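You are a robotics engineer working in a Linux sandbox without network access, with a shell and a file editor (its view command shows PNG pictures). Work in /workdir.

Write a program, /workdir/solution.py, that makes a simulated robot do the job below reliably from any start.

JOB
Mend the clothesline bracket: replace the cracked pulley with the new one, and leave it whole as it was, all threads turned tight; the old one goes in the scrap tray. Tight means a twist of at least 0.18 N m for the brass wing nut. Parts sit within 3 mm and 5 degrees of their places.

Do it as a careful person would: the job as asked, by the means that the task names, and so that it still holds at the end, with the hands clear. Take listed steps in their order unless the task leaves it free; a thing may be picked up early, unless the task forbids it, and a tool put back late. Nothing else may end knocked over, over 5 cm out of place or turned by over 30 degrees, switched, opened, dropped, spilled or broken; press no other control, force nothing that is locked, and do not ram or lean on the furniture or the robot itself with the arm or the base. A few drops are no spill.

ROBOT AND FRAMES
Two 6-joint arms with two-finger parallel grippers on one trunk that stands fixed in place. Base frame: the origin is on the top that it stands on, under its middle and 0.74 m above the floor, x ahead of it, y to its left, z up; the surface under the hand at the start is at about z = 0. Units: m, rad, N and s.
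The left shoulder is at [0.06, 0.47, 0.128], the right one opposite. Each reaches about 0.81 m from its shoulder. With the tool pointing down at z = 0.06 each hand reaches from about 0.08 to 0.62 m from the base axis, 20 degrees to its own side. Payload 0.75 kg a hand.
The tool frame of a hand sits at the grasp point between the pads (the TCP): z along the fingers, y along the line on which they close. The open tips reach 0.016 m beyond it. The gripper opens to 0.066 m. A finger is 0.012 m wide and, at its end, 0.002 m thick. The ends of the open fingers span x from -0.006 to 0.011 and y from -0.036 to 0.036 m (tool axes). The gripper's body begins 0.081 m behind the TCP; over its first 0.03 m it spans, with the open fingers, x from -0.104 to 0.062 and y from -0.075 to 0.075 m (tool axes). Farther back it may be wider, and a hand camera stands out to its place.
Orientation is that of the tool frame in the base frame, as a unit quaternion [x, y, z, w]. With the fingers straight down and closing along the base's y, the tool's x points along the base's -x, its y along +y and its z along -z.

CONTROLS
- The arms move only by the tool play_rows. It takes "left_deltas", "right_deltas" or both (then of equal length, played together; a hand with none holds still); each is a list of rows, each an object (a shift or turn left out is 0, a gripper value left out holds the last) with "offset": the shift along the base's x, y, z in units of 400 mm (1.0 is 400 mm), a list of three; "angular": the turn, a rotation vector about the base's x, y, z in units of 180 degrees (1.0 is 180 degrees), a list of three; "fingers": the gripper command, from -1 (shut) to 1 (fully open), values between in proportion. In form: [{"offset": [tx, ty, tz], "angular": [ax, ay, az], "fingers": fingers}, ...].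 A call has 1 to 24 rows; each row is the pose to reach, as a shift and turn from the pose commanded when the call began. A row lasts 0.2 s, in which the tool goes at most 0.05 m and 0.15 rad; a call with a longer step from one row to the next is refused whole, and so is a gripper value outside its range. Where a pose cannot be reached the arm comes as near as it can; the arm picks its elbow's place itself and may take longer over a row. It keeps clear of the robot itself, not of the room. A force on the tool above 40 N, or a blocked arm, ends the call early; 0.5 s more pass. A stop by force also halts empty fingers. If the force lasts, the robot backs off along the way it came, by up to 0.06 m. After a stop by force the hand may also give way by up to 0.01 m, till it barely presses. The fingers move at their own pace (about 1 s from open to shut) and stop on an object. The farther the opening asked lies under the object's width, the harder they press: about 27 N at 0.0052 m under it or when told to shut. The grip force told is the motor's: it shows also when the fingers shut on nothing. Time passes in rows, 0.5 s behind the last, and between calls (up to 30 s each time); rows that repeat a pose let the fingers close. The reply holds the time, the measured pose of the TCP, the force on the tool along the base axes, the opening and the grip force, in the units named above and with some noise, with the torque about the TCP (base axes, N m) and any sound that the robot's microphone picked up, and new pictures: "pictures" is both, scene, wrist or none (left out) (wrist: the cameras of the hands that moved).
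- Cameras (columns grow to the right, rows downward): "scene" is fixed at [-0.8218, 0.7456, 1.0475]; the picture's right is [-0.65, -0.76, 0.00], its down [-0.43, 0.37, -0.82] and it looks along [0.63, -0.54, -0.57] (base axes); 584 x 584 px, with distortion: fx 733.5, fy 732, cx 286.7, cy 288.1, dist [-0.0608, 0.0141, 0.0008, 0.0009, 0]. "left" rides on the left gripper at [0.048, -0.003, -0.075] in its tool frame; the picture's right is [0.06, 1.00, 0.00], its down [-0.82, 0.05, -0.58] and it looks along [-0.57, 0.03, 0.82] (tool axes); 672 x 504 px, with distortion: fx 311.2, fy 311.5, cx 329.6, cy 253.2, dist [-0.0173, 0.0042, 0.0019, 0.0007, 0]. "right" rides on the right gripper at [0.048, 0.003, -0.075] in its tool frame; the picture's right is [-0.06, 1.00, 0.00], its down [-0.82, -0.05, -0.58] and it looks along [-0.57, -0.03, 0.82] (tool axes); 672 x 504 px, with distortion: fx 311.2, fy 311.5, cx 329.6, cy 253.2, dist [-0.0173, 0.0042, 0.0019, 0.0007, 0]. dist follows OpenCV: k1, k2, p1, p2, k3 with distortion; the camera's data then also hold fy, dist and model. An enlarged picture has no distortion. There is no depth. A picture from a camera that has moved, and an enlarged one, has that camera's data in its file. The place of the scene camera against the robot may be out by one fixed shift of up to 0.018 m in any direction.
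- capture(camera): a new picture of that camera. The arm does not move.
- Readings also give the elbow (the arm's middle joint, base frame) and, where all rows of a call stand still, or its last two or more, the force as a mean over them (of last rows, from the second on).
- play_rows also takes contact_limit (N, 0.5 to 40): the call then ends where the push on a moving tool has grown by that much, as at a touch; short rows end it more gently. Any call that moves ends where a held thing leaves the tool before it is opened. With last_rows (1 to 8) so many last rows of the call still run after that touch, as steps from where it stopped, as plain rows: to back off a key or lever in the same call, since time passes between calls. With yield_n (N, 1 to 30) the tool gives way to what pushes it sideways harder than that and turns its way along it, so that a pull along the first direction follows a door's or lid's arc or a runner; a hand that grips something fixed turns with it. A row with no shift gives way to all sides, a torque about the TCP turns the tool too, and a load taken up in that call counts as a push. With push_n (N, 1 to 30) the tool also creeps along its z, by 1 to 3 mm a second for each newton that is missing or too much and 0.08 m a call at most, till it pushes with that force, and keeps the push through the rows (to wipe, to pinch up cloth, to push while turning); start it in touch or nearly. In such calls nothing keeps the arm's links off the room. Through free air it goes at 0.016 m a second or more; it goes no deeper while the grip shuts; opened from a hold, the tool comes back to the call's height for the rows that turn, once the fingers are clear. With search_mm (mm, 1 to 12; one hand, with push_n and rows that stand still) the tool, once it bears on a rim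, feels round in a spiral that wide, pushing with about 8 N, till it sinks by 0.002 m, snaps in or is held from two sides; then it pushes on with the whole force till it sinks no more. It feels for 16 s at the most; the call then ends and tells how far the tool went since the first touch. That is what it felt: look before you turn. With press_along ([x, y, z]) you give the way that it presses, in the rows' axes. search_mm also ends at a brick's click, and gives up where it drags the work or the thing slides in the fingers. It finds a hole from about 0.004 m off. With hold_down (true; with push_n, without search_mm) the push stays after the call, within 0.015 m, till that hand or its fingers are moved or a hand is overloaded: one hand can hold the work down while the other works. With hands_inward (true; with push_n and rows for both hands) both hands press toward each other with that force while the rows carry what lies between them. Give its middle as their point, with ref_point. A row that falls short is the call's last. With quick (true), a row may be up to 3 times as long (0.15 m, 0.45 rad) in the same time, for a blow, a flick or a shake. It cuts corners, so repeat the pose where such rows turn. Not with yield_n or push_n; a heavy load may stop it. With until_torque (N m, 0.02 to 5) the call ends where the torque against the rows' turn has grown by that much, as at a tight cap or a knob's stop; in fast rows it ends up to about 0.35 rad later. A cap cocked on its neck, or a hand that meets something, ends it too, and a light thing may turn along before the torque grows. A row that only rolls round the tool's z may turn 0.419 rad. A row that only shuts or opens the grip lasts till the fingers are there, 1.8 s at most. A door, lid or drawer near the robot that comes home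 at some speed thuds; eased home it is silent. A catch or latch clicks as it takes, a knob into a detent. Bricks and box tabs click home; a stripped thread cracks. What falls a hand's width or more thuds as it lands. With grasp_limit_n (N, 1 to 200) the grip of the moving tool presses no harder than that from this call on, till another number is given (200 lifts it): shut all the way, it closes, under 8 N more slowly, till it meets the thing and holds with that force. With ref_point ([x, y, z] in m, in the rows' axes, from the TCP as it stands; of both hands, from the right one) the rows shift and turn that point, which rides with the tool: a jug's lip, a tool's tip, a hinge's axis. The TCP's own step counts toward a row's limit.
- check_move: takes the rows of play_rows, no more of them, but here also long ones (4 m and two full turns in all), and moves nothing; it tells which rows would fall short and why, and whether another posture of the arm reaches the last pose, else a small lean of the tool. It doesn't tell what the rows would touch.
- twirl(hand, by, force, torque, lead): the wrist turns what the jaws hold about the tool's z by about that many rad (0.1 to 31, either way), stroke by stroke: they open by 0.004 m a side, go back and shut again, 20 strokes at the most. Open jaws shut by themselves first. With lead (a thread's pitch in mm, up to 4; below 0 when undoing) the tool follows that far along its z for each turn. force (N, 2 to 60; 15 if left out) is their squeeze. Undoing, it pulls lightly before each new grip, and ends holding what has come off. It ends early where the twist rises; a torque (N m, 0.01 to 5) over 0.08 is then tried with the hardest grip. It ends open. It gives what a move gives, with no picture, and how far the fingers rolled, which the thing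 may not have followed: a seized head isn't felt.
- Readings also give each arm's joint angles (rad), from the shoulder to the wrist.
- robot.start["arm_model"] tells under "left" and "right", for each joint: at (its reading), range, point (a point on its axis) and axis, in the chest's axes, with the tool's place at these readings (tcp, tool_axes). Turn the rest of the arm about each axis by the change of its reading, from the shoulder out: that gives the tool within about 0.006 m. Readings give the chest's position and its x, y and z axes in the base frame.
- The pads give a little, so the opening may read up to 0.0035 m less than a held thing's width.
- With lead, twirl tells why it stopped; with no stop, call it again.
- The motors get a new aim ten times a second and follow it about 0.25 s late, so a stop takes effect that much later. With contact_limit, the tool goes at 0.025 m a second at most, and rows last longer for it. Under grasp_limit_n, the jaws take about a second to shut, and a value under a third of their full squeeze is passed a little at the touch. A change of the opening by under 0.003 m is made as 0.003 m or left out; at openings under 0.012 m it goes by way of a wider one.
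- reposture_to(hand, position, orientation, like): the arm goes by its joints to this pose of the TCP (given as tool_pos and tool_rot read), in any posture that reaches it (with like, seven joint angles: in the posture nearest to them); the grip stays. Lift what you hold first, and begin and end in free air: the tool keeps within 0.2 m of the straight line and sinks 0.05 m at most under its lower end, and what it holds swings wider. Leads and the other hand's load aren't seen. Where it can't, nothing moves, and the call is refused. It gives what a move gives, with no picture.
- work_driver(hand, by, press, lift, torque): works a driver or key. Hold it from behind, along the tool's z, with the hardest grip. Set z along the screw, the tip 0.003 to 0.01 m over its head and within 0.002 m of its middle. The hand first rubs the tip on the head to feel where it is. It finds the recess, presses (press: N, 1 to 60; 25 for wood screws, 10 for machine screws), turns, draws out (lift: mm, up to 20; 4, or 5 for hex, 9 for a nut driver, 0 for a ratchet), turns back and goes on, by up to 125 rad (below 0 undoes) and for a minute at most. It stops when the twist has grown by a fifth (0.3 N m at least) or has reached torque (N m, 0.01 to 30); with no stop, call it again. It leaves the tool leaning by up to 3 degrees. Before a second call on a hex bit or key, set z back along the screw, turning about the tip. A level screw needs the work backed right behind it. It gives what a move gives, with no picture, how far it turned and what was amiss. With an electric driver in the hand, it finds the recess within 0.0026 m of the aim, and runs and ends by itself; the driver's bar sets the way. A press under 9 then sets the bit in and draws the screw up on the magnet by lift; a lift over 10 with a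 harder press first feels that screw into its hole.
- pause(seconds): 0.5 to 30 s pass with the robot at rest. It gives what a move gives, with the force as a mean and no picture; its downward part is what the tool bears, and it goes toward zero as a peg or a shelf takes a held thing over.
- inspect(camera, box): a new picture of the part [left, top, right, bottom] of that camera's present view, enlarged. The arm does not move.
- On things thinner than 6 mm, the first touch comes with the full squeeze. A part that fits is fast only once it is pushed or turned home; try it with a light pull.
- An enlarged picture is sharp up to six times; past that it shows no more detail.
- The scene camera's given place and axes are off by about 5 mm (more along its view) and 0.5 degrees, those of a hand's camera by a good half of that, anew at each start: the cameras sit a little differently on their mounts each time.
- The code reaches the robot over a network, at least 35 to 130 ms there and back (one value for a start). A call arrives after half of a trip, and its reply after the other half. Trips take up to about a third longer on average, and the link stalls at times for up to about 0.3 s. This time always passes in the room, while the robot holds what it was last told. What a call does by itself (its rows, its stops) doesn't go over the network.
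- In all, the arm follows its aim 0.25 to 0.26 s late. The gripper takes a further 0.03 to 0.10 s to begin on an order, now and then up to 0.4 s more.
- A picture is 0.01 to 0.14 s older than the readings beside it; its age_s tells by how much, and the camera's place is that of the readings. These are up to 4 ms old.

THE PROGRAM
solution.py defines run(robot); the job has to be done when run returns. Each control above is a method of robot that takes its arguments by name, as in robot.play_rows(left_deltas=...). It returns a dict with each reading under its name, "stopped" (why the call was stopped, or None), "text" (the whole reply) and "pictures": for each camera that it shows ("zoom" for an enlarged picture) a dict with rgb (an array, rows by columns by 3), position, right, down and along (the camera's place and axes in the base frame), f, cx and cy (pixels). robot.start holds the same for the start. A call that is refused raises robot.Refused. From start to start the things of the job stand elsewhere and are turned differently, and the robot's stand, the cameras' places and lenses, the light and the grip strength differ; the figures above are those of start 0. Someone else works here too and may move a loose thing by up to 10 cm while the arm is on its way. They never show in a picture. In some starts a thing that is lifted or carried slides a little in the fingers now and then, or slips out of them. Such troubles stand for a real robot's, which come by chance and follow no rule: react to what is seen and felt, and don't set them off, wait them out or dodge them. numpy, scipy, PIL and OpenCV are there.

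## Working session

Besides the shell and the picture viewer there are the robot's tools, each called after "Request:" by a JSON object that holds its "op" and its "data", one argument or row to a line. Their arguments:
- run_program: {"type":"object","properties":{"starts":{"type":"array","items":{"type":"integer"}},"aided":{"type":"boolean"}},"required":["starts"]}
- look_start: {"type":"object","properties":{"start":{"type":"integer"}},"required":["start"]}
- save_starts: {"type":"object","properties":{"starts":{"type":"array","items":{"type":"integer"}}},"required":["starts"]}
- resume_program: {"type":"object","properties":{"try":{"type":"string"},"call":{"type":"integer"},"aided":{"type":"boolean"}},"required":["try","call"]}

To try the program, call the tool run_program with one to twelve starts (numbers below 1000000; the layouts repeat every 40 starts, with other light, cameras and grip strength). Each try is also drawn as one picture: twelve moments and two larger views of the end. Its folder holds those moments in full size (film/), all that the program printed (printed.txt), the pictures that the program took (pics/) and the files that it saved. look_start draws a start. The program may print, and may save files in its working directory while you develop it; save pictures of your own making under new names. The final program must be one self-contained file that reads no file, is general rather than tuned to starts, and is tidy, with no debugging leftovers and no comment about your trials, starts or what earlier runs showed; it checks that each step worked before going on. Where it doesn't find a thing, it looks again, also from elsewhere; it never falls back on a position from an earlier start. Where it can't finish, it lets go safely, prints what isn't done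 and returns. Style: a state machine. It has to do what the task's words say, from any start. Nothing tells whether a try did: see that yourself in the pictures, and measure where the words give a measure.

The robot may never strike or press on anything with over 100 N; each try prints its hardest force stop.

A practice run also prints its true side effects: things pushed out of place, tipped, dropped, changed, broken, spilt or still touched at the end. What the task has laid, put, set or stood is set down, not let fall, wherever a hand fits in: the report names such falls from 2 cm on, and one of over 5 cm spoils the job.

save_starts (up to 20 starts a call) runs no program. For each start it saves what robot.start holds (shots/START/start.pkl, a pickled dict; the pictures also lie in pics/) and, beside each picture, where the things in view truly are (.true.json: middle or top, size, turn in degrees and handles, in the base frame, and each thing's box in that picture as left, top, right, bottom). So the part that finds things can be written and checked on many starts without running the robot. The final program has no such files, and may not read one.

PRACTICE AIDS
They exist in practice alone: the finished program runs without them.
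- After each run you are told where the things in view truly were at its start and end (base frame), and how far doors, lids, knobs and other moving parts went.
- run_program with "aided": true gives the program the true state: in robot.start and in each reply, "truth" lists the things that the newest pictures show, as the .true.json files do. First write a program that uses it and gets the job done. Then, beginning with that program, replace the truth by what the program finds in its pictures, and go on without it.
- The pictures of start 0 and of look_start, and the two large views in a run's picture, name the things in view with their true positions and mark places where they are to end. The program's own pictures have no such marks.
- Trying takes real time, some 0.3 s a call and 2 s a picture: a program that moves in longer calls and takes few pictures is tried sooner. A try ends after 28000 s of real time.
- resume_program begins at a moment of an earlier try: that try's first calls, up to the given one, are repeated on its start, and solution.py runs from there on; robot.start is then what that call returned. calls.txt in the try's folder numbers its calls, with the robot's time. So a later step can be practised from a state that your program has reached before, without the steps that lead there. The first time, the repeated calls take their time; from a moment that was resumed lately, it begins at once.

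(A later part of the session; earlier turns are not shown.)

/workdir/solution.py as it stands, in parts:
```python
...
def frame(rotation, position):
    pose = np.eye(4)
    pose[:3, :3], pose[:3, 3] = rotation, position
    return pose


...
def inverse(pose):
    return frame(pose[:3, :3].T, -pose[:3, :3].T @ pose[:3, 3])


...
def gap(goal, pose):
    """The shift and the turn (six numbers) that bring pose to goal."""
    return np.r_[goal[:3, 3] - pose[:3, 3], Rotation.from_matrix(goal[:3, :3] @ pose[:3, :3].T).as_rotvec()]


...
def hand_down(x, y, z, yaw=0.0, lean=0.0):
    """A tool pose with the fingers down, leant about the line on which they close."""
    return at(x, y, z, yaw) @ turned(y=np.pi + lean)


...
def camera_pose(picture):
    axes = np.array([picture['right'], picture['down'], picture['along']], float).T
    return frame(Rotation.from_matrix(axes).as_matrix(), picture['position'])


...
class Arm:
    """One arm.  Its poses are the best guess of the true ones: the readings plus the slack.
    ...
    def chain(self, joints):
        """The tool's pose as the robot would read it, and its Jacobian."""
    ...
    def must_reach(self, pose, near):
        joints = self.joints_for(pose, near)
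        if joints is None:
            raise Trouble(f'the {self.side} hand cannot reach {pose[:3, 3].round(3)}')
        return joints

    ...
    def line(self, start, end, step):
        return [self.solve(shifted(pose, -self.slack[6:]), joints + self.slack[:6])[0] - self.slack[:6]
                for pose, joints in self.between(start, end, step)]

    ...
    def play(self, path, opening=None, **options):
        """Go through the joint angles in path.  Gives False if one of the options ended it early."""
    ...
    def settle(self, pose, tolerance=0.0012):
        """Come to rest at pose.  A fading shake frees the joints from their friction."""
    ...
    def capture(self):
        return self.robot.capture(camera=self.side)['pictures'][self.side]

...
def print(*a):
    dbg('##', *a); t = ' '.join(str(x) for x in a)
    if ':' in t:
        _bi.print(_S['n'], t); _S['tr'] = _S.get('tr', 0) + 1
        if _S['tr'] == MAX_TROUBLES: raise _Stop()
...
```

```bash
cd /workdir/runs/035_start251; grep '##' dbg.txt | cut -c1-120 | head -20; awk -v a=478 -v b=576 '$1>=a && $1<=b' dbg.txt | cut -c1-230 | grep -v 'align' | head -120
```

```text
  36   51.8 ## unscrew wing nut
 166  360.3 ## unscrew wing nut
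 314  706.1 ## lay_aside keeper bar
 343  761.7 ## scrap cracked pulley
 389  830.5 ## mount new pulley
 402  843.7 ## mount new pulley
 442  916.8 ## mount keeper bar
 556 1280.0 ## mount: the keeper bar does not go on
 565 1303.2 ## recover: the right hand bears on something
 575 1324.1 ## recover: the right arm fell short: stopped in row 4 (right hand): the force on the tool passed its limit 
 584 1343.1 ## recover: the right hand bears on something
 594 1365.7 ## recover: the right hand bears on something
 603 1385.1 ## recover: the right hand bears on something
 613 1404.9 ## recover: the right arm fell short: stopped in row 3 (right hand): the force on the tool passed its limit 
 621 1420.2 ## recover: the right hand bears on something
 478  990.4   hold keeper bar True ['0.92/239'] [1.3, -0.1, 17.6] y-180 t-0.5 w 0.0238 at [199.4, -97.4, 108.8] y90 t0.2 
 478  990.4    offset [1.5, -1.9, 30.8]
 479  994.6    settle 1 [197.8, -94.0, 126.1] y-90 t-0.5 [0.1, 0.7, -0.1] F [0.0, 0.3, -2.2]
 480  994.6   hold keeper bar True ['0.92/240'] [1.4, -0.1, 17.6] y-180 t-0.5 w 0.0238 at [199.6, -95.8, 108.1] y91 t0.2 
 480  994.6    offset [1.7, -0.2, 30.1]
 481 1007.9    play right 2 {'push_n': 8, 'search_mm': 5} [196.9, -99.1, 104.5] F [-0.3, -2.2, -0.4] Tz 0.05 w 0.0238 ['the right tool went since the first touch: [-0.0056, 0.0008, -0.0119]', 'stopped in row 2 (right hand): it san
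 482 1007.9   hold keeper bar True ['0.91/220'] [2.0, -0.1, 17.2] y-180 t-7.3 w 0.0238 at [194.9, -94.3, 91.8] y89 t8.1 
 482 1007.9    offset [-2.9, 1.3, 13.8]
 483 1025.9    play right 2 {'push_n': 8, 'search_mm': 5} [197.6, -100.1, 103.8] F [1.0, 17.7, 7.6] Tz -0.03 w 0.0238 ['the right tool went since the first touch: [0.0011, -0.0009, -0.0007]']
 484 1026.9    play right 7 {'contact_limit': 1} [197.7, -100.0, 103.7] F [-0.4, -2.2, -0.7] Tz -0.01 w 0.0238 ['stopped in row 2 (right hand): the force on the tool changed by as much as was asked; the commanded pose now l']
 484 1026.9    shift [-0.0, -0.0, -6.0] -> [0.1, 0.1, -0.1] F [-0.4, -2.2, -0.7] w 0.0238 False
 485 1026.9   hold keeper bar True ['0.91/213'] [2.4, -0.1, 16.4] y-180 t-10.5 w 0.0238 at [196.3, -94.6, 91.8] y89 t8.2 
 485 1026.9    offset [-1.4, 1.0, 13.8]
 486 1029.4    shift [0.0, 0.0, 25.7] -> [-0.9, 0.3, 15.1] F [1.1, 4.5, -7.0] w 0.0238 True
 489 1040.1    settle 3 [197.7, -96.3, 125.0] y-90 t-10.5 [-1.5, -1.1, -0.9] F [1.3, 1.8, -2.3]
 490 1040.1   hold keeper bar True ['0.90/215'] [2.5, -0.1, 16.3] y-180 t-10.4 w 0.0238 at [197.7, -98.3, 107.1] y90 t0.3 
 490 1040.1    offset [0.0, -2.6, 29.1]
 493 1051.2    settle 3 [197.6, -96.2, 124.9] y-90 t-10.4 [-0.8, -0.6, -0.5] F [-0.1, -0.9, -2.8]
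 494 1051.2   hold keeper bar True ['0.91/216'] [2.5, -0.1, 16.3] y-180 t-10.5 w 0.0238 at [198.4, -97.9, 107.6] y91 t0.2 
 494 1051.2    offset [0.8, -2.1, 29.6]
 496 1058.9    settle 2 [197.6, -96.3, 125.0] y-90 t-10.5 [0.2, 0.3, 0.4] F [0.4, -0.1, -1.8]
 497 1058.9   hold keeper bar True ['0.92/218'] [2.4, -0.1, 16.3] y-180 t-10.5 w 0.0238 at [199.4, -96.7, 108.4] y90 t0.2 
 497 1058.9    offset [1.8, -1.0, 30.4]
 499 1066.5    settle 2 [197.6, -96.3, 125.0] y-90 t-10.5 [0.4, -0.0, -0.1] F [0.8, 2.9, -2.1]
 500 1066.5   hold keeper bar True ['0.92/220'] [2.4, -0.1, 16.3] y-180 t-10.5 w 0.0238 at [199.8, -97.1, 108.2] y90 t0.2 
 500 1066.5    offset [2.2, -1.4, 30.2]
 501 1079.8    play right 2 {'push_n': 8, 'search_mm': 5} [194.8, -101.2, 102.6] F [-0.1, -1.1, 1.2] Tz 0.06 w 0.0238 ['the right tool went since the first touch: [-0.0067, 0.0007, -0.0121]', 'stopped in row 2 (right hand): it san
 502 1079.8   hold keeper bar True ['0.89/194'] [3.1, -0.1, 15.8] y-180 t-19.1 w 0.0238 at [194.7, -94.4, 91.6] y89 t7.9 
 502 1079.8    offset [-2.8, 1.4, 13.6]
 503 1097.8    play right 2 {'push_n': 8, 'search_mm': 5} [193.8, -102.1, 102.0] F [-0.1, 15.4, 8.8] Tz 0.22 w 0.0238 ['the right tool went since the first touch: [-0.0002, -0.001, -0.0006]']
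 504 1099.2    play right 7 {'contact_limit': 1} [193.9, -102.0, 101.9] F [-0.3, -1.2, -0.6] Tz 0.04 w 0.0238 ['stopped in row 3 (right hand): the force on the tool changed by as much as was asked; the commanded pose now l']
 504 1099.2    shift [-0.0, -0.0, -6.0] -> [0.2, 0.1, -0.1] F [-0.3, -1.2, -0.6] w 0.0238 False
 505 1099.2   hold keeper bar True ['0.88/189'] [3.2, -0.1, 15.1] y-180 t-22.8 w 0.0238 at [194.6, -94.8, 91.6] y88 t8.1 
 505 1099.2    offset [-2.7, 1.0, 13.6]
 506 1101.7    shift [0.0, 0.0, 25.9] -> [-0.4, 0.1, 16.2] F [1.4, 3.8, -6.7] w 0.0238 True
 509 1112.3    settle 3 [197.3, -98.7, 123.6] y-90 t-22.8 [0.9, -0.2, 0.1] F [0.7, 2.3, -1.7]
 510 1112.3   hold keeper bar True ['0.88/192'] [3.2, -0.1, 15.1] y-180 t-22.9 w 0.0238 at [200.2, -98.2, 107.2] y91 t0.2 
 510 1112.3    offset [2.8, -2.5, 29.2]
 513 1123.6    settle 3 [197.4, -98.7, 123.6] y-90 t-22.9 [0.9, 0.7, 0.2] F [1.9, 4.5, -0.9]
 514 1123.6   hold keeper bar True ['0.88/191'] [3.2, -0.1, 15.1] y-180 t-22.9 w 0.0238 at [199.9, -96.4, 108.2] y90 t0.5 
 514 1123.6    offset [2.4, -0.6, 30.2]
 517 1134.7    settle 3 [197.4, -98.7, 123.7] y-90 t-22.9 [0.2, 0.1, 0.5] F [0.1, 0.8, -1.1]
 518 1134.7   hold keeper bar True ['0.87/188'] [3.2, -0.1, 15.1] y-180 t-22.8 w 0.0238 at [199.4, -97.2, 108.2] y91 t0.5 
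 518 1134.7    offset [2.0, -1.4, 30.2]
 520 1142.3    settle 2 [197.5, -98.7, 123.7] y-90 t-22.8 [0.5, -0.0, -0.2] F [-1.0, 0.5, -3.7]
 521 1142.3   hold keeper bar True ['0.88/189'] [3.2, -0.1, 15.1] y-180 t-22.9 w 0.0238 at [199.6, -97.2, 107.4] y90 t0.3 
 521 1142.3    offset [2.1, -1.4, 29.4]
 522 1155.8    play right 2 {'push_n': 8, 'search_mm': 5} [190.9, -103.8, 100.4] F [0.9, -0.9, 0.2] Tz 0.0 w 0.0238 ['the right tool went since the first touch: [-0.0085, -0.0015, -0.012]', 'stopped in row 2 (right hand): it sank 
 523 1155.8   hold keeper bar True ['0.82/166'] [3.4, -0.1, 14.7] y-180 t-31.7 w 0.0238 at [193.7, -94.5, 91.2] y89 t8.0 
 523 1155.8    offset [-3.7, 1.4, 13.2]
 524 1170.7    play right 2 {'push_n': 8, 'search_mm': 5} [186.5, -103.1, 96.8] F [0.2, 0.2, 2.2] Tz 0.09 w 0.0238 ['the right tool went since the first touch: [-0.0046, 0.0001, -0.0038]', 'stopped in row 2 (right hand): it sank a
 525 1170.7   hold keeper bar True ['0.86/176'] [3.3, -0.1, 14.3] y-179 t-30.2 w 0.0238 at [189.2, -94.4, 87.8] y86 t6.1 
 525 1170.7    offset [-7.9, 1.5, 9.8]
 526 1173.2    shift [0.0, 0.0, 29.7] -> [-0.7, -0.6, 21.7] F [1.7, 5.5, -8.1] w 0.0238 True
 529 1183.8    settle 3 [197.1, -100.2, 122.5] y-89 t-30.2 [0.3, -0.3, -0.9] F [1.6, 4.2, -1.7]
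 530 1183.8   hold keeper bar True ['0.86/176'] [3.4, -0.1, 14.2] y-179 t-30.0 w 0.0238 at [199.2, -97.7, 106.8] y90 t0.1 
 530 1183.8    offset [2.1, -1.8, 28.8]
 533 1195.0    settle 3 [197.1, -100.0, 122.5] y-89 t-30.0 [-0.7, 0.1, 0.1] F [-0.5, 0.2, -1.4]
 534 1195.0   hold keeper bar True ['0.84/173'] [3.4, -0.1, 14.1] y-179 t-30.0 w 0.0238 at [198.1, -97.3, 107.5] y91 t0.2 
 534 1195.0    offset [1.0, -1.5, 29.5]
 537 1206.2    settle 3 [197.1, -99.9, 122.5] y-89 t-30.0 [0.5, 0.8, -0.0] F [0.7, 1.2, -1.9]
 538 1206.2   hold keeper bar True ['0.86/177'] [3.4, -0.0, 14.1] y-179 t-30.0 w 0.0238 at [199.4, -96.5, 107.9] y90 t0.3 
 538 1206.2    offset [2.3, -0.7, 29.9]
 541 1217.4    settle 3 [197.1, -99.9, 122.5] y-89 t-30.0 [-0.9, 0.1, -1.1] F [1.6, 2.9, -2.9]
 542 1217.4   hold keeper bar True ['0.86/177'] [3.5, -0.1, 14.1] y-179 t-30.0 w 0.0238 at [197.8, -97.3, 106.5] y90 t0.2 
 542 1217.4    offset [0.7, -1.5, 28.5]
 543 1228.3    play right 2 {'push_n': 8, 'search_mm': 5} [194.7, -105.3, 98.9] F [0.5, -1.3, 2.5] Tz -0.01 w 0.0238 ['the right tool went since the first touch: [0.0, -0.0003, -0.0035]', 'stopped in row 2 (right hand): it sank an
 544 1228.3   hold keeper bar True ['0.83/179'] [3.1, -0.1, 14.2] y180 t-23.8 w 0.0238 at [199.7, -95.2, 91.2] y89 t7.2 
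 544 1228.3    offset [2.5, 0.6, 13.2]
 545 1242.0    play right 2 {'push_n': 8, 'search_mm': 5} [190.6, -104.9, 90.5] F [0.1, 0.2, 1.3] Tz 0.06 w 0.0238 ['the right tool went since the first touch: [-0.0031, 0.0002, -0.0082]', 'stopped in row 2 (right hand): it sank a
 546 1242.0   hold keeper bar True ['0.82/169'] [3.2, -0.1, 13.8] y180 t-30.3 w 0.0238 at [196.7, -95.5, 83.1] y90 t3.1 
 546 1242.0    offset [-0.6, 0.4, 5.1]
 547 1244.5    shift [0.0, 0.0, 34.4] -> [-1.3, -3.8, 23.9] F [-0.2, -0.3, -6.2] w 0.0238 True
 550 1255.0    settle 3 [197.2, -100.1, 122.0] y-90 t-30.3 [-1.6, 0.9, 1.0] F [-1.5, -0.2, -1.9]
 551 1255.0   hold keeper bar True ['0.82/169'] [3.3, -0.1, 13.6] y-180 t-31.1 w 0.0238 at [197.0, -96.7, 108.6] y91 t0.7 
 551 1255.0    offset [-0.3, -0.8, 30.6]
 552 1267.2    play right 2 {'push_n': 8, 'search_mm': 5} [193.2, -105.5, 98.2] F [0.3, -0.8, 1.0] Tz -0.04 w 0.0238 ['the right tool went since the first touch: [-0.0019, -0.0042, -0.0119]', 'stopped in row 2 (right hand): it san
 553 1267.2   hold keeper bar True ['0.81/175'] [2.9, -0.1, 13.5] y180 t-24.8 w 0.0238 at [198.5, -96.0, 91.2] y89 t7.3 
 553 1267.2    offset [1.1, -0.1, 13.2]
 554 1277.4    play right 2 {'push_n': 8, 'search_mm': 5} [190.3, -105.5, 90.5] F [0.0, -1.5, 2.7] Tz 0.09 w 0.0238 ['the right tool went since the first touch: [-0.002, -0.0005, -0.0076]', 'stopped in row 2 (right hand): it sank 
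 555 1277.4   hold keeper bar True ['0.80/164'] [2.8, -0.1, 13.3] y-180 t-31.1 w 0.0238 at [196.7, -96.0, 83.7] y90 t3.4 
 555 1277.4    offset [-0.9, -0.0, 5.7]
 556 1280.0    shift [0.0, 0.0, 33.8] -> [-0.9, -3.8, 24.4] F [-0.2, -0.5, -5.6] w 0.0238 True
 556 1280.0 ## mount: the keeper bar does not go on
 557 1281.9    play right 3 {'contact_limit': 22} [190.8, -108.3, 143.2] F [0.1, -0.5, -6.1] Tz 0.02 w 0.0238 
 557 1281.9    rise in tool axes [-16.9, 1.2, -24.0] F [0.1, -0.5, -6.1]
 558 1281.9  plan put right 3.26 [271.8, -406.6, 12.9] y-89 t-31.1 [0. 0. 1.] 0.2s
 559 1281.9   route right [[194, -99, 161], [272, -407, 150], [272, -407, 63]] 1.1s
 562 1291.4   hold keeper bar True ['0.95/191'] [3.0, -0.0, 13.3] y-180 t-33.3 w 0.0238 at [275.4, -403.2, 54.2] y90 t1.5 
 564 1299.3    settle 2 [271.9, -406.9, 46.7] y-89 t-33.3 [0.5, -0.4, 1.0] F [1.4, 0.0, -1.7]
 565 1303.2    play right 16 {} [259.0, -411.0, 14.9] F [-4.7, -6.8, 24.8] Tz 0.05 w 0.0238 
 565 1303.2 ## recover: the right hand bears on something
 566 1305.1    play right 3 {'contact_limit': 22} [254.0, -411.3, 34.4] F [-0.4, -0.5, -6.2] Tz -0.03 w 0.0238 
 566 1305.1    rise in tool axes [-12.3, 5.3, -16.5] F [-0.4, -0.5, -6.2]
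 567 1305.1  plan put right 0.78 [289.0, -511.8, 12.7] y-89 t-33.3 [0. 0. 1.] 0.2s
 568 1305.1   route right [[274, -408, 60], [289, -512, 63], [289, -512, 63]] 0.5s
 571 1310.8   hold keeper bar True ['0.94/189'] [2.9, -0.1, 13.3] y-180 t-33.4 w 0.0238 at [286.3, -503.4, 41.5] y91 t0.5 
 573 1318.8    settle 2 [288.9, -511.9, 46.7] y-89 t-33.4 [0.2, 0.4, -1.1] F [1.0, -0.6, -1.8]
 575 1324.1    play right 14 {} [276.5, -513.6, 15.7] F [-0.7, 1.5, 2.1] Tz 0.0 w 0.0238 ['stopped in row 4 (right hand): the force on the tool passed its limit at 40 N (the readings are from after the']
 575 1324.1 ## recover: the right arm fell short: stopped in row 4 (right hand): the force on the tool passed its limit at 40 N (the readings are from after the stop); the commanded pose is now the measured one
 576 1326.0    play right 3 {'contact_limit': 22} [274.3, -512.7, 39.4] F [-0.7, 0.7, -5.4] Tz -0.03 w 0.0238 
 576 1326.0    rise in tool axes [-15.1, 1.8, -19.5] F [-0.7, 0.7, -5.4]
```

```bash
cd /workdir/runs/035_start251; awk -v a=442 -v b=501 '$1>=a && $1<=b' dbg.txt | cut -c1-170 | grep -v 'play' | head -70; cd ..; for d in 035_start24* 035_start250 029_start2*; do echo $d; awk '/## mount keeper/{on=1;next} /##/{on=0} on && /offset/{printf "%s%s%s ", $4,$5,$6} on && /search_mm/{printf "| "} END{print ""}' $d/dbg.txt; done
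```

```text
 442  916.8    align right True ['0.68/158'] [0.9, 0.4, 1.7] [-0.4, 1.2, -0.2]
 442  916.8   follow new pulley True ['1.00/123', '0.99/124'] [197.0, -97.2, 56.8] y23 t2.4 d [0.6, -0.2, 1.4] tool [-14.9, 0.5, 64.2] 
 442  916.8 ## mount keeper bar
 445  916.8  plan put right 2.29 [197.2, -94.2, 96.0] y-90 t-0.0 [0. 0. 1.] 0.1s
 446  916.8  plan put right 2.58 [197.2, -98.8, 96.0] y90 t-0.0 [0. 0. 1.] 0.1s
 446  916.8  plan transfer right 0.35 [277.9, -397.5, 21.1] y-89 t-0.4 [0. 0. 1.] 0.3s
 447  916.8   route right [[196, -91, 240], [278, -398, 240], [278, -398, 96]] 1.0s
 451  925.9    align right True ['0.92/70'] [-2.5, 1.1, -0.8] [1.4, 0.5, 0.0]
 451  925.9   follow keeper bar True ['1.00/183', '0.65/144', '1.00/182', '0.77/137', '0.60/138'] [277.4, -401.2, 2.2] y91 t0.1 d [-0.5, -1.4, -0.9] tool [6.3, -0.9, 102.
 453  934.9    settle 2 [277.4, -398.9, 38.2] y-89 t-0.1 [-0.1, -0.0, 0.4] F [0.3, 0.9, -0.6]
 454  934.9    align right False ['0.00/0'] [0.0, 0.0, 0.0] [0.0, 0.0, 0.0]
 454  934.9   follow keeper bar True ['1.00/236', '0.67/188', '1.00/236', '0.78/188', '0.77/179'] [278.2, -400.8, 0.6] y91 t0.2 d [0.8, 0.4, -1.6] tool [1.1, 0.4, 37.8] 
 457  946.7    settle 3 [278.2, -398.5, 18.6] y-89 t-0.2 [-1.1, 0.6, -0.8] F [0.5, -0.9, -1.7]
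 458  946.7    align right False ['0.00/0'] [0.0, 0.0, 0.0] [0.0, 0.0, 0.0]
 458  946.7   follow keeper bar True ['1.00/260', '1.00/260', '0.67/206', '0.82/205', '0.76/197'] [278.4, -401.0, 0.2] y91 t0.2 d [0.2, -0.2, -0.5] tool [1.8, 0.5, 17.4] 
 460  951.8    shift [0.0, 0.0, 50.0] -> [-3.2, -0.6, 45.6] F [-0.2, 0.0, -5.6] w 0.0238 True
 461  951.8   hold keeper bar True ['1.00/260'] [1.2, -0.1, 17.7] y-180 t-0.5 w 0.0238 at [275.5, -401.3, 45.6] y91 t0.6 
 462  951.8  plan put right 2.32 [197.1, -94.2, 95.7] y-90 t-0.5 [0. 0. 1.] 0.1s
 463  951.8   route right [[278, -398, 240], [197, -94, 240], [197, -94, 150]] 1.2s
 467  959.7    align right True ['1.00/41'] [5.2, 1.6, 1.1] [0.1, -0.6, 0.2]
 467  959.7   hold keeper bar True ['0.92/238'] [1.3, -0.1, 17.6] y180 t-0.4 w 0.0238 at [203.0, -93.0, 132.8] y90 t0.8 
 467  959.7    offset [5.4, 2.6, 54.8]
 470  971.4    settle 3 [197.5, -94.1, 126.1] y-90 t-0.4 [-0.2, -0.4, -1.3] F [0.8, -0.1, -2.0]
 471  971.4    align right True ['0.97/56'] [-0.6, -0.3, 3.8] [-0.5, 0.7, -0.3]
 471  971.4   hold keeper bar True ['0.92/241'] [1.4, -0.1, 17.7] y-180 t-0.5 w 0.0238 at [199.8, -97.6, 110.8] y90 t1.3 
 471  971.4    offset [1.9, -2.2, 32.8]
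 473  979.1    settle 2 [197.8, -93.9, 126.1] y-90 t-0.5 [-0.2, -0.1, -0.4] F [1.9, 4.6, -2.0]
 474  979.1    align right True ['0.98/66'] [0.3, -0.1, 0.1] [0.0, 0.2, 0.1]
 474  979.1   hold keeper bar True ['0.92/239'] [1.3, -0.1, 17.6] y-180 t-0.5 w 0.0238 at [199.2, -96.6, 107.9] y90 t0.3 
 474  979.1    offset [1.3, -1.1, 29.9]
 477  990.4    settle 3 [197.8, -94.0, 126.1] y-90 t-0.5 [-0.0, -0.9, 0.4] F [0.6, -0.3, -1.8]
 478  990.4    align right True ['0.92/60'] [-0.2, 0.1, 0.2] [0.1, 0.1, -0.0]
 478  990.4   hold keeper bar True ['0.92/239'] [1.3, -0.1, 17.6] y-180 t-0.5 w 0.0238 at [199.4, -97.4, 108.8] y90 t0.2 
 478  990.4    offset [1.5, -1.9, 30.8]
 479  994.6    settle 1 [197.8, -94.0, 126.1] y-90 t-0.5 [0.1, 0.7, -0.1] F [0.0, 0.3, -2.2]
 480  994.6    align right True ['0.98/65'] [0.2, 0.0, -0.1] [-0.0, 0.0, 0.0]
 480  994.6   hold keeper bar True ['0.92/240'] [1.4, -0.1, 17.6] y-180 t-0.5 w 0.0238 at [199.6, -95.8, 108.1] y91 t0.2 
 480  994.6    offset [1.7, -0.2, 30.1]
 482 1007.9    align right True ['0.91/78'] [-0.5, -0.3, -0.4] [0.1, 0.0, 0.1]
 482 1007.9   hold keeper bar True ['0.91/220'] [2.0, -0.1, 17.2] y-180 t-7.3 w 0.0238 at [194.9, -94.3, 91.8] y89 t8.1 
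 482 1007.9    offset [-2.9, 1.3, 13.8]
 484 1026.9    shift [-0.0, -0.0, -6.0] -> [0.1, 0.1, -0.1] F [-0.4, -2.2, -0.7] w 0.0238 False
 485 1026.9    align right True ['0.91/76'] [-0.2, 0.1, 0.2] [0.2, -0.0, 0.0]
 485 1026.9   hold keeper bar True ['0.91/213'] [2.4, -0.1, 16.4] y-180 t-10.5 w 0.0238 at [196.3, -94.6, 91.8] y89 t8.2 
 485 1026.9    offset [-1.4, 1.0, 13.8]
 486 1029.4    shift [0.0, 0.0, 25.7] -> [-0.9, 0.3, 15.1] F [1.1, 4.5, -7.0] w 0.0238 True
 489 1040.1    settle 3 [197.7, -96.3, 125.0] y-90 t-10.5 [-1.5, -1.1, -0.9] F [1.3, 1.8, -2.3]
 490 1040.1    align right True ['0.98/66'] [0.0, 0.0, -0.2] [0.2, -0.1, -0.2]
 490 1040.1   hold keeper bar True ['0.90/215'] [2.5, -0.1, 16.3] y-180 t-10.4 w 0.0238 at [197.7, -98.3, 107.1] y90 t0.3 
 490 1040.1    offset [0.0, -2.6, 29.1]
 493 1051.2    settle 3 [197.6, -96.2, 124.9] y-90 t-10.4 [-0.8, -0.6, -0.5] F [-0.1, -0.9, -2.8]
 494 1051.2    align right True ['0.98/63'] [-0.3, -0.2, -0.0] [0.0, 0.0, -0.0]
 494 1051.2   hold keeper bar True ['0.91/216'] [2.5, -0.1, 16.3] y-180 t-10.5 w 0.0238 at [198.4, -97.9, 107.6] y91 t0.2 
 494 1051.2    offset [0.8, -2.1, 29.6]
 496 1058.9    settle 2 [197.6, -96.3, 125.0] y-90 t-10.5 [0.2, 0.3, 0.4] F [0.4, -0.1, -1.8]
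 497 1058.9    align right True ['0.98/62'] [0.1, 0.1, -0.3] [0.0, -0.0, -0.0]
 497 1058.9   hold keeper bar True ['0.92/218'] [2.4, -0.1, 16.3] y-180 t-10.5 w 0.0238 at [199.4, -96.7, 108.4] y90 t0.2 
 497 1058.9    offset [1.8, -1.0, 30.4]
 499 1066.5    settle 2 [197.6, -96.3, 125.0] y-90 t-10.5 [0.4, -0.0, -0.1] F [0.8, 2.9, -2.1]
 500 1066.5    align right True ['0.96/58'] [-0.1, -0.1, 0.2] [-0.0, -0.1, 0.0]
 500 1066.5   hold keeper bar True ['0.92/220'] [2.4, -0.1, 16.3] y-180 t-10.5 w 0.0238 at [199.8, -97.1, 108.2] y90 t0.2 
 500 1066.5    offset [2.2, -1.4, 30.2]
035_start240
[2.4,-3.6,52.2] [-1.5,0.5,29.6] [-1.1,1.4,30.9] [-1.5,1.7,31.0] [-0.9,2.0,30.6] | [2.9,-0.9,13.2] | [-0.1,-0.3,0.6] 
035_start241
[5.0,3.2,58.6] [-0.6,-0.1,33.6] | [0.3,-0.0,1.2] 
035_start242
[0.6,0.2,56.0] [-1.2,0.6,29.9] [-1.8,0.1,30.4] [-1.4,-1.0,28.7] [-1.9,1.9,29.7] | [0.7,-1.1,1.1] 
035_start243
[3.1,-0.6,55.5] [0.3,-2.3,30.1] [-0.3,-0.6,30.0] | [-0.8,1.1,0.7] 
035_start244
[2.3,-0.1,54.1] [-2.0,-0.7,30.4] [-0.8,-0.4,30.8] | [-0.5,0.9,0.7] 
035_start245
[3.8,-6.6,51.3] [-0.6,-4.3,29.5] [1.2,-2.0,31.1] [0.3,-1.8,29.6] [1.2,-1.9,30.6] | [-0.7,1.2,0.4] 
035_start246
[6.7,-5.5,51.5] [0.9,-0.1,33.0] | [0.7,-1.3,0.1] 
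035_start247
[2.7,-5.0,50.6] [-1.5,-2.7,29.4] [0.3,-2.1,30.8] [-0.0,-1.7,32.0] [-0.1,-1.9,31.3] | [0.3,-0.2,0.2] 
035_start248
[-0.5,-2.5,51.0] [2.4,-0.3,29.4] [1.5,-0.3,30.9] [1.5,0.5,30.6] [1.1,0.1,30.8] | [-1.0,0.2,13.7] | [-0.5,0.1,2.1] 
035_start249

035_start250
[4.6,-3.3,51.4] [2.1,0.4,29.5] [0.8,0.3,31.1] | [0.5,-0.3,0.9] 
029_start214
029_start216
029_start217
029_start219
029_start220
029_start228
029_start229
029_start231
029_start235
029_start237
029_start238
029_start239awk: fatal: cannot open file `029_start214/dbg.txt' for reading: No such file or directory
awk: fatal: cannot open file `029_start216/dbg.txt' for reading: No such file or directory
awk: fatal: cannot open file `029_start217/dbg.txt' for reading: No such file or directory
awk: fatal: cannot open file `029_start219/dbg.txt' for reading: No such file or directory
awk: fatal: cannot open file `029_start220/dbg.txt' for reading: No such file or directory
awk: fatal: cannot open file `029_start228/dbg.txt' for reading: No such file or directory
awk: fatal: cannot open file `029_start229/dbg.txt' for reading: No such file or directory
awk: fatal: cannot open file `029_start231/dbg.txt' for reading: No such file or directory
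awk: fatal: cannot open file `029_start235/dbg.txt' for reading: No such file or directory
awk: fatal: cannot open file `029_start237/dbg.txt' for reading: No such file or directory
awk: fatal: cannot open file `029_start238/dbg.txt' for reading: No such file or directory
awk: fatal: cannot open file `029_start239/dbg.txt' for reading: No such file or directory
```

View /workdir/runs/035_start249/film.png

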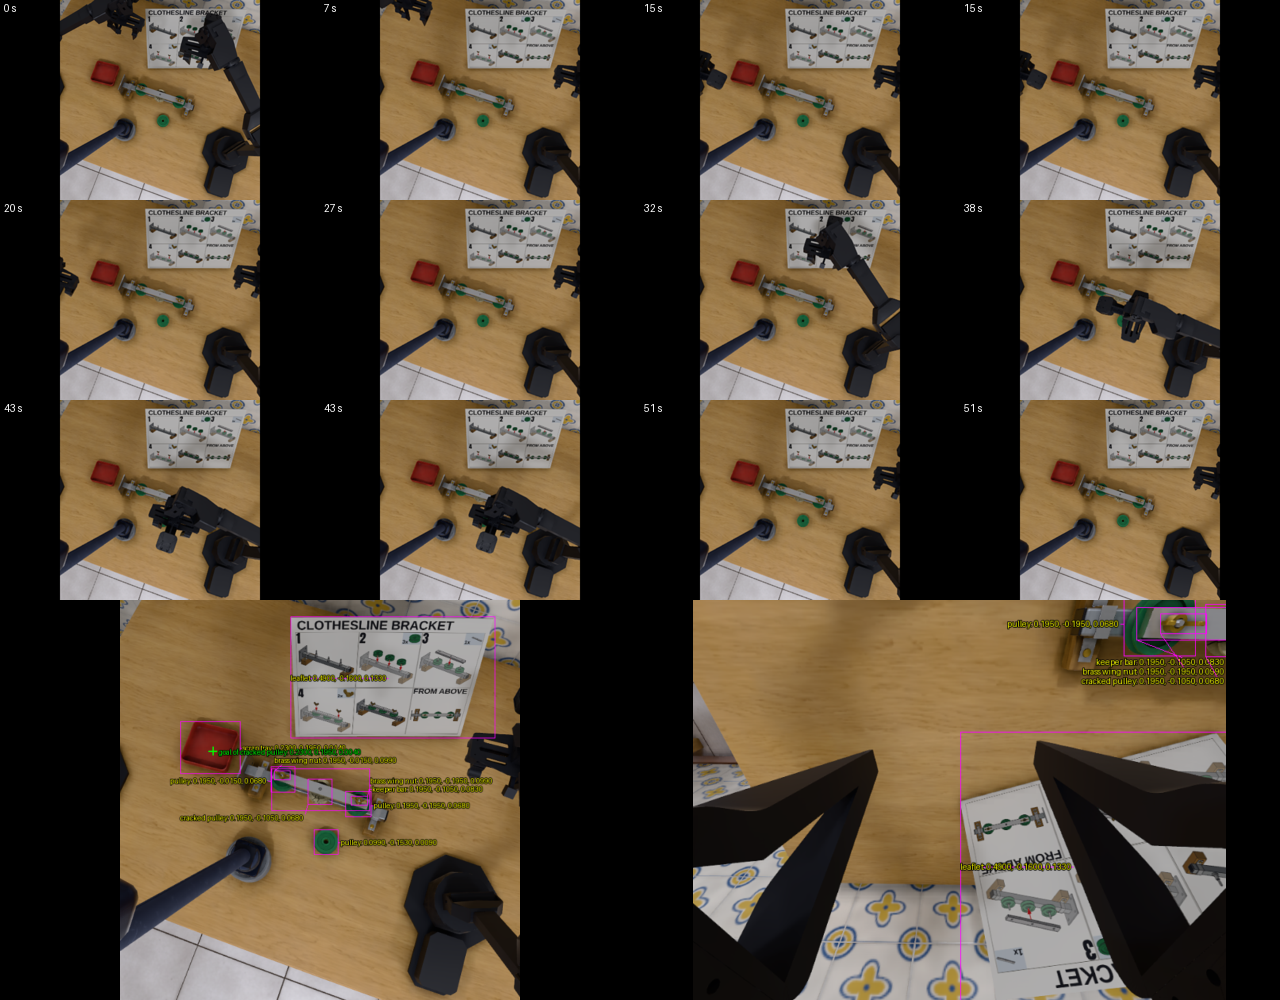

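```bash
cd /workdir/dev; grep -l map_table *.py; cat t13.py | head -40; ls ../runs/035_start249/pics | head -50; ls ../shots | tr '\n' ' '; ls -la --time-style=full-iso ../runs/035_start24[789]/printed.txt ../runs/035_start250/printed.txt ../runs/035_start249/dbg.txt
```

```text
t2.py
# offline planner harness
exec(open('/workdir/dev/tv.py').read())
exec(open('/workdir/dev/src/50_plan.py').read())
class Rb:
    def __init__(s, n): s.start = pickle.load(open(f'/workdir/shots/{n}/start.pkl', 'rb'))
def mk(n=2, b=(0.195, -0.105, np.pi / 2)):
    rb = Rb(n); arms = [Arm(rb, 'left'), Arm(rb, 'right')]
    for a in arms: a.accepts = lambda *x: True
    room = Room(arms); room.put_bracket(at(b[0], b[1], 0, b[2])); room.free[:] = True
    return room, Planner(room)
def P(p): return '%s y%.0f t%.0f' % ((p[:3, 3] * 1e3).round().astype(int), np.degrees(yaw_of(p)), 180 - np.degrees(tilt_of(p)))
if __name__ == '__main__':
    room, plan = mk(); nut = room.nuts[0]; nut.place = 'astray'
    for xy in [(0.33, -0.2), (0.33, 0), (0.3, -0.35), (0.08, -0.25), (0.27, -0.17), (0.12, 0.03), (0.25,0.15)]:
        s = ''
        for yaw in angles(12):
            nut.pose = resting(NUT, at(*xy, 0, yaw), 1.57); m = plan.transfer(nut, [])
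            s += ' %s%2.0f/%4.1f' % (m.arm.side[0], 180 - np.degrees(tilt_of(m.pose)), m.cost) if m.arm else '  --/----'
        print(xy, s)
000_left.json
000_left.png
000_right.json
000_right.png
000_scene.json
000_scene.png
003_left.json
003_left.png
006_left.json
006_left.png
008_left.json
008_left.png
010_left.json
010_left.png
012_left.json
012_left.png
015_left.json
015_left.png
017_left.json
017_left.png
020_left.json
020_left.png
024_right.json
024_right.png
026_right.json
026_right.png
028_right.json
028_right.png
031_right.json
031_right.png
033_right.json
033_right.png
036_right.json
036_right.png
038_right.json
038_right.png
041_right.json
041_right.png
0 1 10 11 12 13 14 15 16 17 18 19 2 20 21 22 23 24 25 26 27 28 29 3 30 31 32 33 34 35 36 37 38 39 4 5 6 7 8 9 -rw-r--r-- 1 agent agent   55 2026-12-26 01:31:39.040727182 +0000 ../runs/035_start247/printed.txt
-rw-r--r-- 1 agent agent   55 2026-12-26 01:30:55.198863426 +0000 ../runs/035_start248/printed.txt
-rw-r--r-- 1 agent agent 1409 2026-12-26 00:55:10.314863426 +0000 ../runs/035_start249/dbg.txt
-rw-r--r-- 1 agent agent    0 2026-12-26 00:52:25.690057352 +0000 ../runs/035_start249/printed.txt
-rw-r--r-- 1 agent agent   55 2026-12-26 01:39:42.502863426 +0000 ../runs/035_start250/printed.txt
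```

Request:
{"op": "save_starts", "data": {
  "starts": [249]
}}

```text
shots/249: start.pkl, pics/000_scene.true.json, pics/000_right.true.json, pics/000_left.true.json
```

```bash
cd /workdir/dev; cat > /tmp/exp.py <<'E'

np.set_printoptions(precision=2, suppress=True, linewidth=200)
def run(robot):
    arm = Arm(robot, 'right')
    def rd(r): return frame(Rotation.from_quat(r['right_tool_rot']).as_matrix(), r['right_tool_pos'])
    def show(t, r):
        m = inverse(rd(r)) @ camera_pose(r['pictures']['right']); g = gap(m, arm.listed_mount)
        print(t, 'mount', g[:3] * 1e3, np.degrees(g[3:]), 'creep', gap(rd(r), arm.chain(arm.joints)[0])[:3] * 1e3)
    show('start', robot.start)
    for x, y, z, yaw in ((0.3, -0.2, 0.25, 0), (0.3, -0.2, 0.25, 1.57), (0.3, -0.2, 0.25, -1.57), (0.2, -0.1, 0.16, -1.57), (0.2, -0.1, 0.16, 0), (0.2, -0.1, 0.16, 1.57)):
        arm.play(arm.line(arm.aim, arm.must_reach(hand_down(x, y, z, yaw), None), 0.04))
        arm.settle(hand_down(x, y, z, yaw))
        for k in range(2): show((x, y, z, yaw), robot.capture(camera='right'))
E
cat src/*.py /tmp/exp.py > ../solution.py
```

```text
(no output)
```

Request:
{"op": "run_program", "data": {
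  "starts": [251,247]
}}

```text
start 251: the program crashed; ended at 8 s after 4 calls; force stops 0; side effects: none; picture: runs/037_start251/film.png
truly, at the start (base frame, m): pulley middle [0.195, -0.015, 0.068], turned -90.0 degrees; pulley middle [0.153, -0.347, 0.009], turned -72.0 degrees; pulley middle [0.195, -0.195, 0.068], turned -90.0 degrees; keeper bar middle [0.195, -0.105, 0.083], turned -90.0 degrees; brass wing nut middle [0.195, -0.015, 0.099], turned -90.0 degrees; brass wing nut middle [0.195, -0.195, 0.099], turned -90.0 degrees; cracked pulley middle [0.195, -0.105, 0.068], turned -90.0 degrees; scrap tray top [0.23, 0.195, 0.004], turned -86.0 degrees; leaflet middle [0.44, -0.229, 0.133], turned -81.0 degrees; scrap tray middle [0.23, 0.195, 0.014], turned -86.0 degrees
truly, at the end (base frame, m): pulley middle [0.195, -0.015, 0.068], turned -90.0 degrees; pulley middle [0.153, -0.347, 0.009], turned -72.0 degrees; pulley middle [0.195, -0.195, 0.068], turned -90.0 degrees; keeper bar middle [0.195, -0.105, 0.083], turned -90.0 degrees; brass wing nut middle [0.195, -0.015, 0.099], turned -90.0 degrees; brass wing nut middle [0.195, -0.195, 0.099], turned -90.0 degrees; cracked pulley middle [0.195, -0.105, 0.068], turned -90.0 degrees; scrap tray top [0.23, 0.195, 0.004], turned -86.0 degrees; leaflet middle [0.44, -0.229, 0.133], turned -81.0 degrees; scrap tray middle [0.23, 0.195, 0.014], turned -86.0 degrees
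start mount [ 0. -0.  0.] [-0.  0.  0.] creep [0. 0. 0.]
Traceback (most recent call last):
  File "solution.py", line 1654, in run
    for k in range(2): show((x, y, z, yaw), robot.capture(camera='right'))
                       ~~~~^^^^^^^^^^^^^^^^^^^^^^^^^^^^^^^^^^^^^^^^^^^^^^^
  File "solution.py", line 1648, in show
    m = inverse(rd(r)) @ camera_pose(r['pictures']['right']); g = gap(m, arm.listed_mount)
                ~~^^^
  File "solution.py", line 1646, in rd
    def rd(r): return frame(Rotation.from_quat(r['right_tool_rot']).as_matrix(), r['right_tool_pos'])
                                               ~^^^^^^^^^^^^^^^^^^
KeyError: 'right_tool_rot'

start 247: the program crashed; ended at 11 s after 5 calls; force stops 0; side effects: none; picture: runs/037_start247/film.png
truly, at the start (base frame, m): pulley middle [0.195, -0.015, 0.068], turned -90.0 degrees; pulley middle [0.171, -0.364, 0.009], turned 41.0 degrees; pulley middle [0.195, -0.195, 0.068], turned -90.0 degrees; keeper bar middle [0.195, -0.105, 0.083], turned -90.0 degrees; brass wing nut middle [0.195, -0.015, 0.099], turned -90.0 degrees; brass wing nut middle [0.195, -0.195, 0.099], turned -90.0 degrees; cracked pulley middle [0.195, -0.105, 0.068], turned -90.0 degrees; leaflet middle [0.52, -0.047, 0.133], turned -106.0 degrees; scrap tray middle [0.23, 0.195, 0.014], turned -86.0 degrees
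truly, at the end (base frame, m): pulley middle [0.195, -0.015, 0.068], turned -90.0 degrees; pulley middle [0.171, -0.364, 0.009], turned 41.0 degrees; pulley middle [0.195, -0.195, 0.068], turned -90.0 degrees; keeper bar middle [0.195, -0.105, 0.083], turned -90.0 degrees; brass wing nut middle [0.195, -0.015, 0.099], turned -90.0 degrees; brass wing nut middle [0.195, -0.195, 0.099], turned -90.0 degrees; cracked pulley middle [0.195, -0.105, 0.068], turned -90.0 degrees; leaflet middle [0.52, -0.047, 0.133], turned -106.0 degrees; scrap tray middle [0.23, 0.195, 0.014], turned -86.0 degrees
start mount [ 0. -0.  0.] [0. 0. 0.] creep [0. 0. 0.]
Traceback (most recent call last):
  File "solution.py", line 1654, in run
    for k in range(2): show((x, y, z, yaw), robot.capture(camera='right'))
                       ~~~~^^^^^^^^^^^^^^^^^^^^^^^^^^^^^^^^^^^^^^^^^^^^^^^
  File "solution.py", line 1648, in show
    m = inverse(rd(r)) @ camera_pose(r['pictures']['right']); g = gap(m, arm.listed_mount)
                ~~^^^
  File "solution.py", line 1646, in rd
    def rd(r): return frame(Rotation.from_quat(r['right_tool_rot']).as_matrix(), r['right_tool_pos'])
                                               ~^^^^^^^^^^^^^^^^^^
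KeyError: 'right_tool_rot'
```

```bash
cd /workdir/dev; cat > /tmp/exp.py <<'E'

np.set_printoptions(precision=2, suppress=True, linewidth=200)
def run(robot):
    arm = Arm(robot, 'right')
    def rd(r): return frame(Rotation.from_quat(r['right_tool_rot']).as_matrix(), r['right_tool_pos'])
    def show(t, reading, pic):
        g = gap(camera_pose(pic) @ inverse(arm.listed_mount), reading)
        return '%s %s %s' % (t, g[:3] * 1e3, np.degrees(g[3:]))
    for x, y, z, yaw in ((0.3, -0.2, 0.25, 0), (0.3, -0.2, 0.25, 1.57), (0.2, -0.1, 0.16, -1.57), (0.2, -0.1, 0.16, 0), (0.2, -0.1, 0.16, 1.57)):
        arm.play(arm.line(arm.aim, arm.must_reach(hand_down(x, y, z, yaw), None), 0.04))
        arm.settle(hand_down(x, y, z, yaw)); a = arm.chain(arm.joints)[0]
        s = show('capture vs settle', a, arm.capture())
        r = robot.play_rows(right_deltas=[{}], pictures='wrist')
        print(yaw, s, show('same reply', rd(r), r['pictures']['right']), 'creep', gap(rd(r), a)[:3] * 1e3)
E
cat src/*.py /tmp/exp.py > ../solution.py
```

```text
(no output)
```

Request:
{"op": "run_program", "data": {
  "starts": [251]
}}

```text
start 251: the program ran to its end; ended at 60 s after 26 calls; force stops 0; side effects: none; picture: runs/038_start251/film.png
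truly, at the start (base frame, m): pulley middle [0.195, -0.015, 0.068], turned -90.0 degrees; pulley middle [0.153, -0.347, 0.009], turned -72.0 degrees; pulley middle [0.195, -0.195, 0.068], turned -90.0 degrees; keeper bar middle [0.195, -0.105, 0.083], turned -90.0 degrees; brass wing nut middle [0.195, -0.015, 0.099], turned -90.0 degrees; brass wing nut middle [0.195, -0.195, 0.099], turned -90.0 degrees; cracked pulley middle [0.195, -0.105, 0.068], turned -90.0 degrees; scrap tray top [0.23, 0.195, 0.004], turned -86.0 degrees; leaflet middle [0.44, -0.229, 0.133], turned -81.0 degrees; scrap tray middle [0.23, 0.195, 0.014], turned -86.0 degrees
truly, at the end (base frame, m): pulley middle [0.195, -0.015, 0.068], turned -90.0 degrees; pulley middle [0.153, -0.347, 0.009], turned -72.0 degrees; pulley middle [0.195, -0.195, 0.068], turned -90.0 degrees; keeper bar middle [0.195, -0.105, 0.083], turned -90.0 degrees; brass wing nut middle [0.195, -0.015, 0.099], turned -90.0 degrees; brass wing nut middle [0.195, -0.195, 0.099], turned -90.0 degrees; cracked pulley middle [0.195, -0.105, 0.068], turned -90.0 degrees; scrap tray top [0.23, 0.195, 0.004], turned -86.0 degrees; leaflet middle [0.44, -0.229, 0.133], turned -81.0 degrees; scrap tray middle [0.23, 0.195, 0.014], turned -86.0 degrees
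0 capture vs settle [ 0.23 -0.06 -0.12] [-0.03 -0.09  0.12] same reply [ 0.23 -0.05 -0.01] [-0.02 -0.09  0.12] creep [0. 0. 0.]
1.57 capture vs settle [ 1.34 -0.94 -0.31] [-0.01 -0.14 -0.02] same reply [ 1.44 -1.02 -0.4 ] [-0.   -0.14 -0.02] creep [-0.   0.1  0.1]
-1.57 capture vs settle [ 1.37  1.3  -0.1 ] [-0.01 -0.06  0.02] same reply [ 1.37  1.41 -0.1 ] [-0.   -0.06  0.02] creep [-0.  -0.1 -0. ]
0 capture vs settle [ 0.09 -0.22 -0.48] [-0.09 -0.13  0.1 ] same reply [-0.01 -0.22 -0.38] [-0.09 -0.13  0.09] creep [ 0.1 -0.  -0. ]
1.57 capture vs settle [ 1.48 -0.89 -0.39] [-0.01 -0.04  0.13] same reply [ 1.38 -0.99 -0.29] [-0.01 -0.03  0.12] creep [ 0.1 -0.  -0. ]
```

```bash
cd /workdir/dev; cat > /tmp/exp.py <<'E'

np.set_printoptions(precision=2, suppress=True, linewidth=200)
def run(robot):
    arm = Arm(robot, 'right')
    def rd(r): return frame(Rotation.from_quat(r['right_tool_rot']).as_matrix(), r['right_tool_pos'])
    def G(a, b): g = gap(a, b); return '%s %s' % (g[:3] * 1e3, np.degrees(g[3:]))
    for x, y, z, yaw in ((0.3, -0.3, 0.3, 0), (0.3, -0.2, 0.3, 1.57), (0.2, -0.1, 0.3, -1.57), (0.2, -0.1, 0.16, -1.57), (0.2, -0.1, 0.25, -1.57), (0.1, -0.2, 0.3, 3.0)):
        arm.play(arm.line(arm.aim, arm.must_reach(hand_down(x, y, z, yaw), None), 0.04)); a = arm.chain(arm.joints)[0]
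        p = arm.capture()
        r = robot.play_rows(right_deltas=[{}], pictures='wrist')
        print(yaw, 'creep of reading', G(rd(r), a), 'of camera', G(camera_pose(r['pictures']['right']), camera_pose(p)), 'odd', G(camera_pose(r['pictures']['right']) @ inverse(arm.listed_mount), rd(r)))
E
cat src/*.py /tmp/exp.py > ../solution.py
```

```text
(no output)
```

Request:
{"op": "run_program", "data": {
  "starts": [247]
}}

```text
start 247: the program ran to its end; ended at 30 s after 20 calls; force stops 0; side effects: none; picture: runs/039_start247/film.png
truly, at the start (base frame, m): pulley middle [0.195, -0.015, 0.068], turned -90.0 degrees; pulley middle [0.171, -0.364, 0.009], turned 41.0 degrees; pulley middle [0.195, -0.195, 0.068], turned -90.0 degrees; keeper bar middle [0.195, -0.105, 0.083], turned -90.0 degrees; brass wing nut middle [0.195, -0.015, 0.099], turned -90.0 degrees; brass wing nut middle [0.195, -0.195, 0.099], turned -90.0 degrees; cracked pulley middle [0.195, -0.105, 0.068], turned -90.0 degrees; leaflet middle [0.52, -0.047, 0.133], turned -106.0 degrees; scrap tray middle [0.23, 0.195, 0.014], turned -86.0 degrees
truly, at the end (base frame, m): pulley middle [0.195, -0.015, 0.068], turned -90.0 degrees; pulley middle [0.171, -0.364, 0.009], turned 41.0 degrees; pulley middle [0.195, -0.195, 0.068], turned -90.0 degrees; keeper bar middle [0.195, -0.105, 0.083], turned -90.0 degrees; brass wing nut middle [0.195, -0.015, 0.099], turned -90.0 degrees; brass wing nut middle [0.195, -0.195, 0.099], turned -90.0 degrees; cracked pulley middle [0.195, -0.105, 0.068], turned -90.0 degrees; leaflet middle [0.52, -0.047, 0.133], turned -106.0 degrees; scrap tray middle [0.23, 0.195, 0.014], turned -86.0 degrees
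0 creep of reading [-0.5 -0.3  0.1] [-0.11  0.11  0.11] of camera [-0.2 -0.2 -0.1] [-0.02  0.06  0.03] odd [-0.5   0.38  0.22] [ 0.06 -0.02 -0.08]
1.57 creep of reading [0.2 0.3 0.1] [ 0.16 -0.   -0.  ] of camera [0.  0.1 0. ] [ 0.03 -0.03  0.01] odd [ 0.15 -2.46  0.27] [-0.05  0.01 -0.12]
-1.57 creep of reading [-0.1  0.2 -0.1] [-0. -0.  0.] of camera [-0.1  0.1  0.1] [ 0.02  0.   -0.02] odd [1.8  0.69 0.23] [-0.08 -0.03 -0.09]
-1.57 creep of reading [-0.1  0.2 -1.1] [ 0.  0. -0.] of camera [ 0.  -0.1 -0.5] [ 0.08 -0.02 -0.02] odd [ 2.06  0.72 -0.05] [ 0.01 -0.05  0.01]
-1.57 creep of reading [ 0.  -0.5  0.8] [ 0. -0.  0.] of camera [-0.1  0.   0.4] [ 0.01 -0.   -0.  ] odd [2.03 0.86 0.01] [-0.1  -0.07  0.01]
3.0 creep of reading [ 0.  -0.2 -0.1] [0.   0.   0.11] of camera [ 0.   0.  -0.1] [-0.02 -0.    0.02] odd [ 2.43 -1.76 -0.1 ] [-0.01  0.01 -0.03]
```

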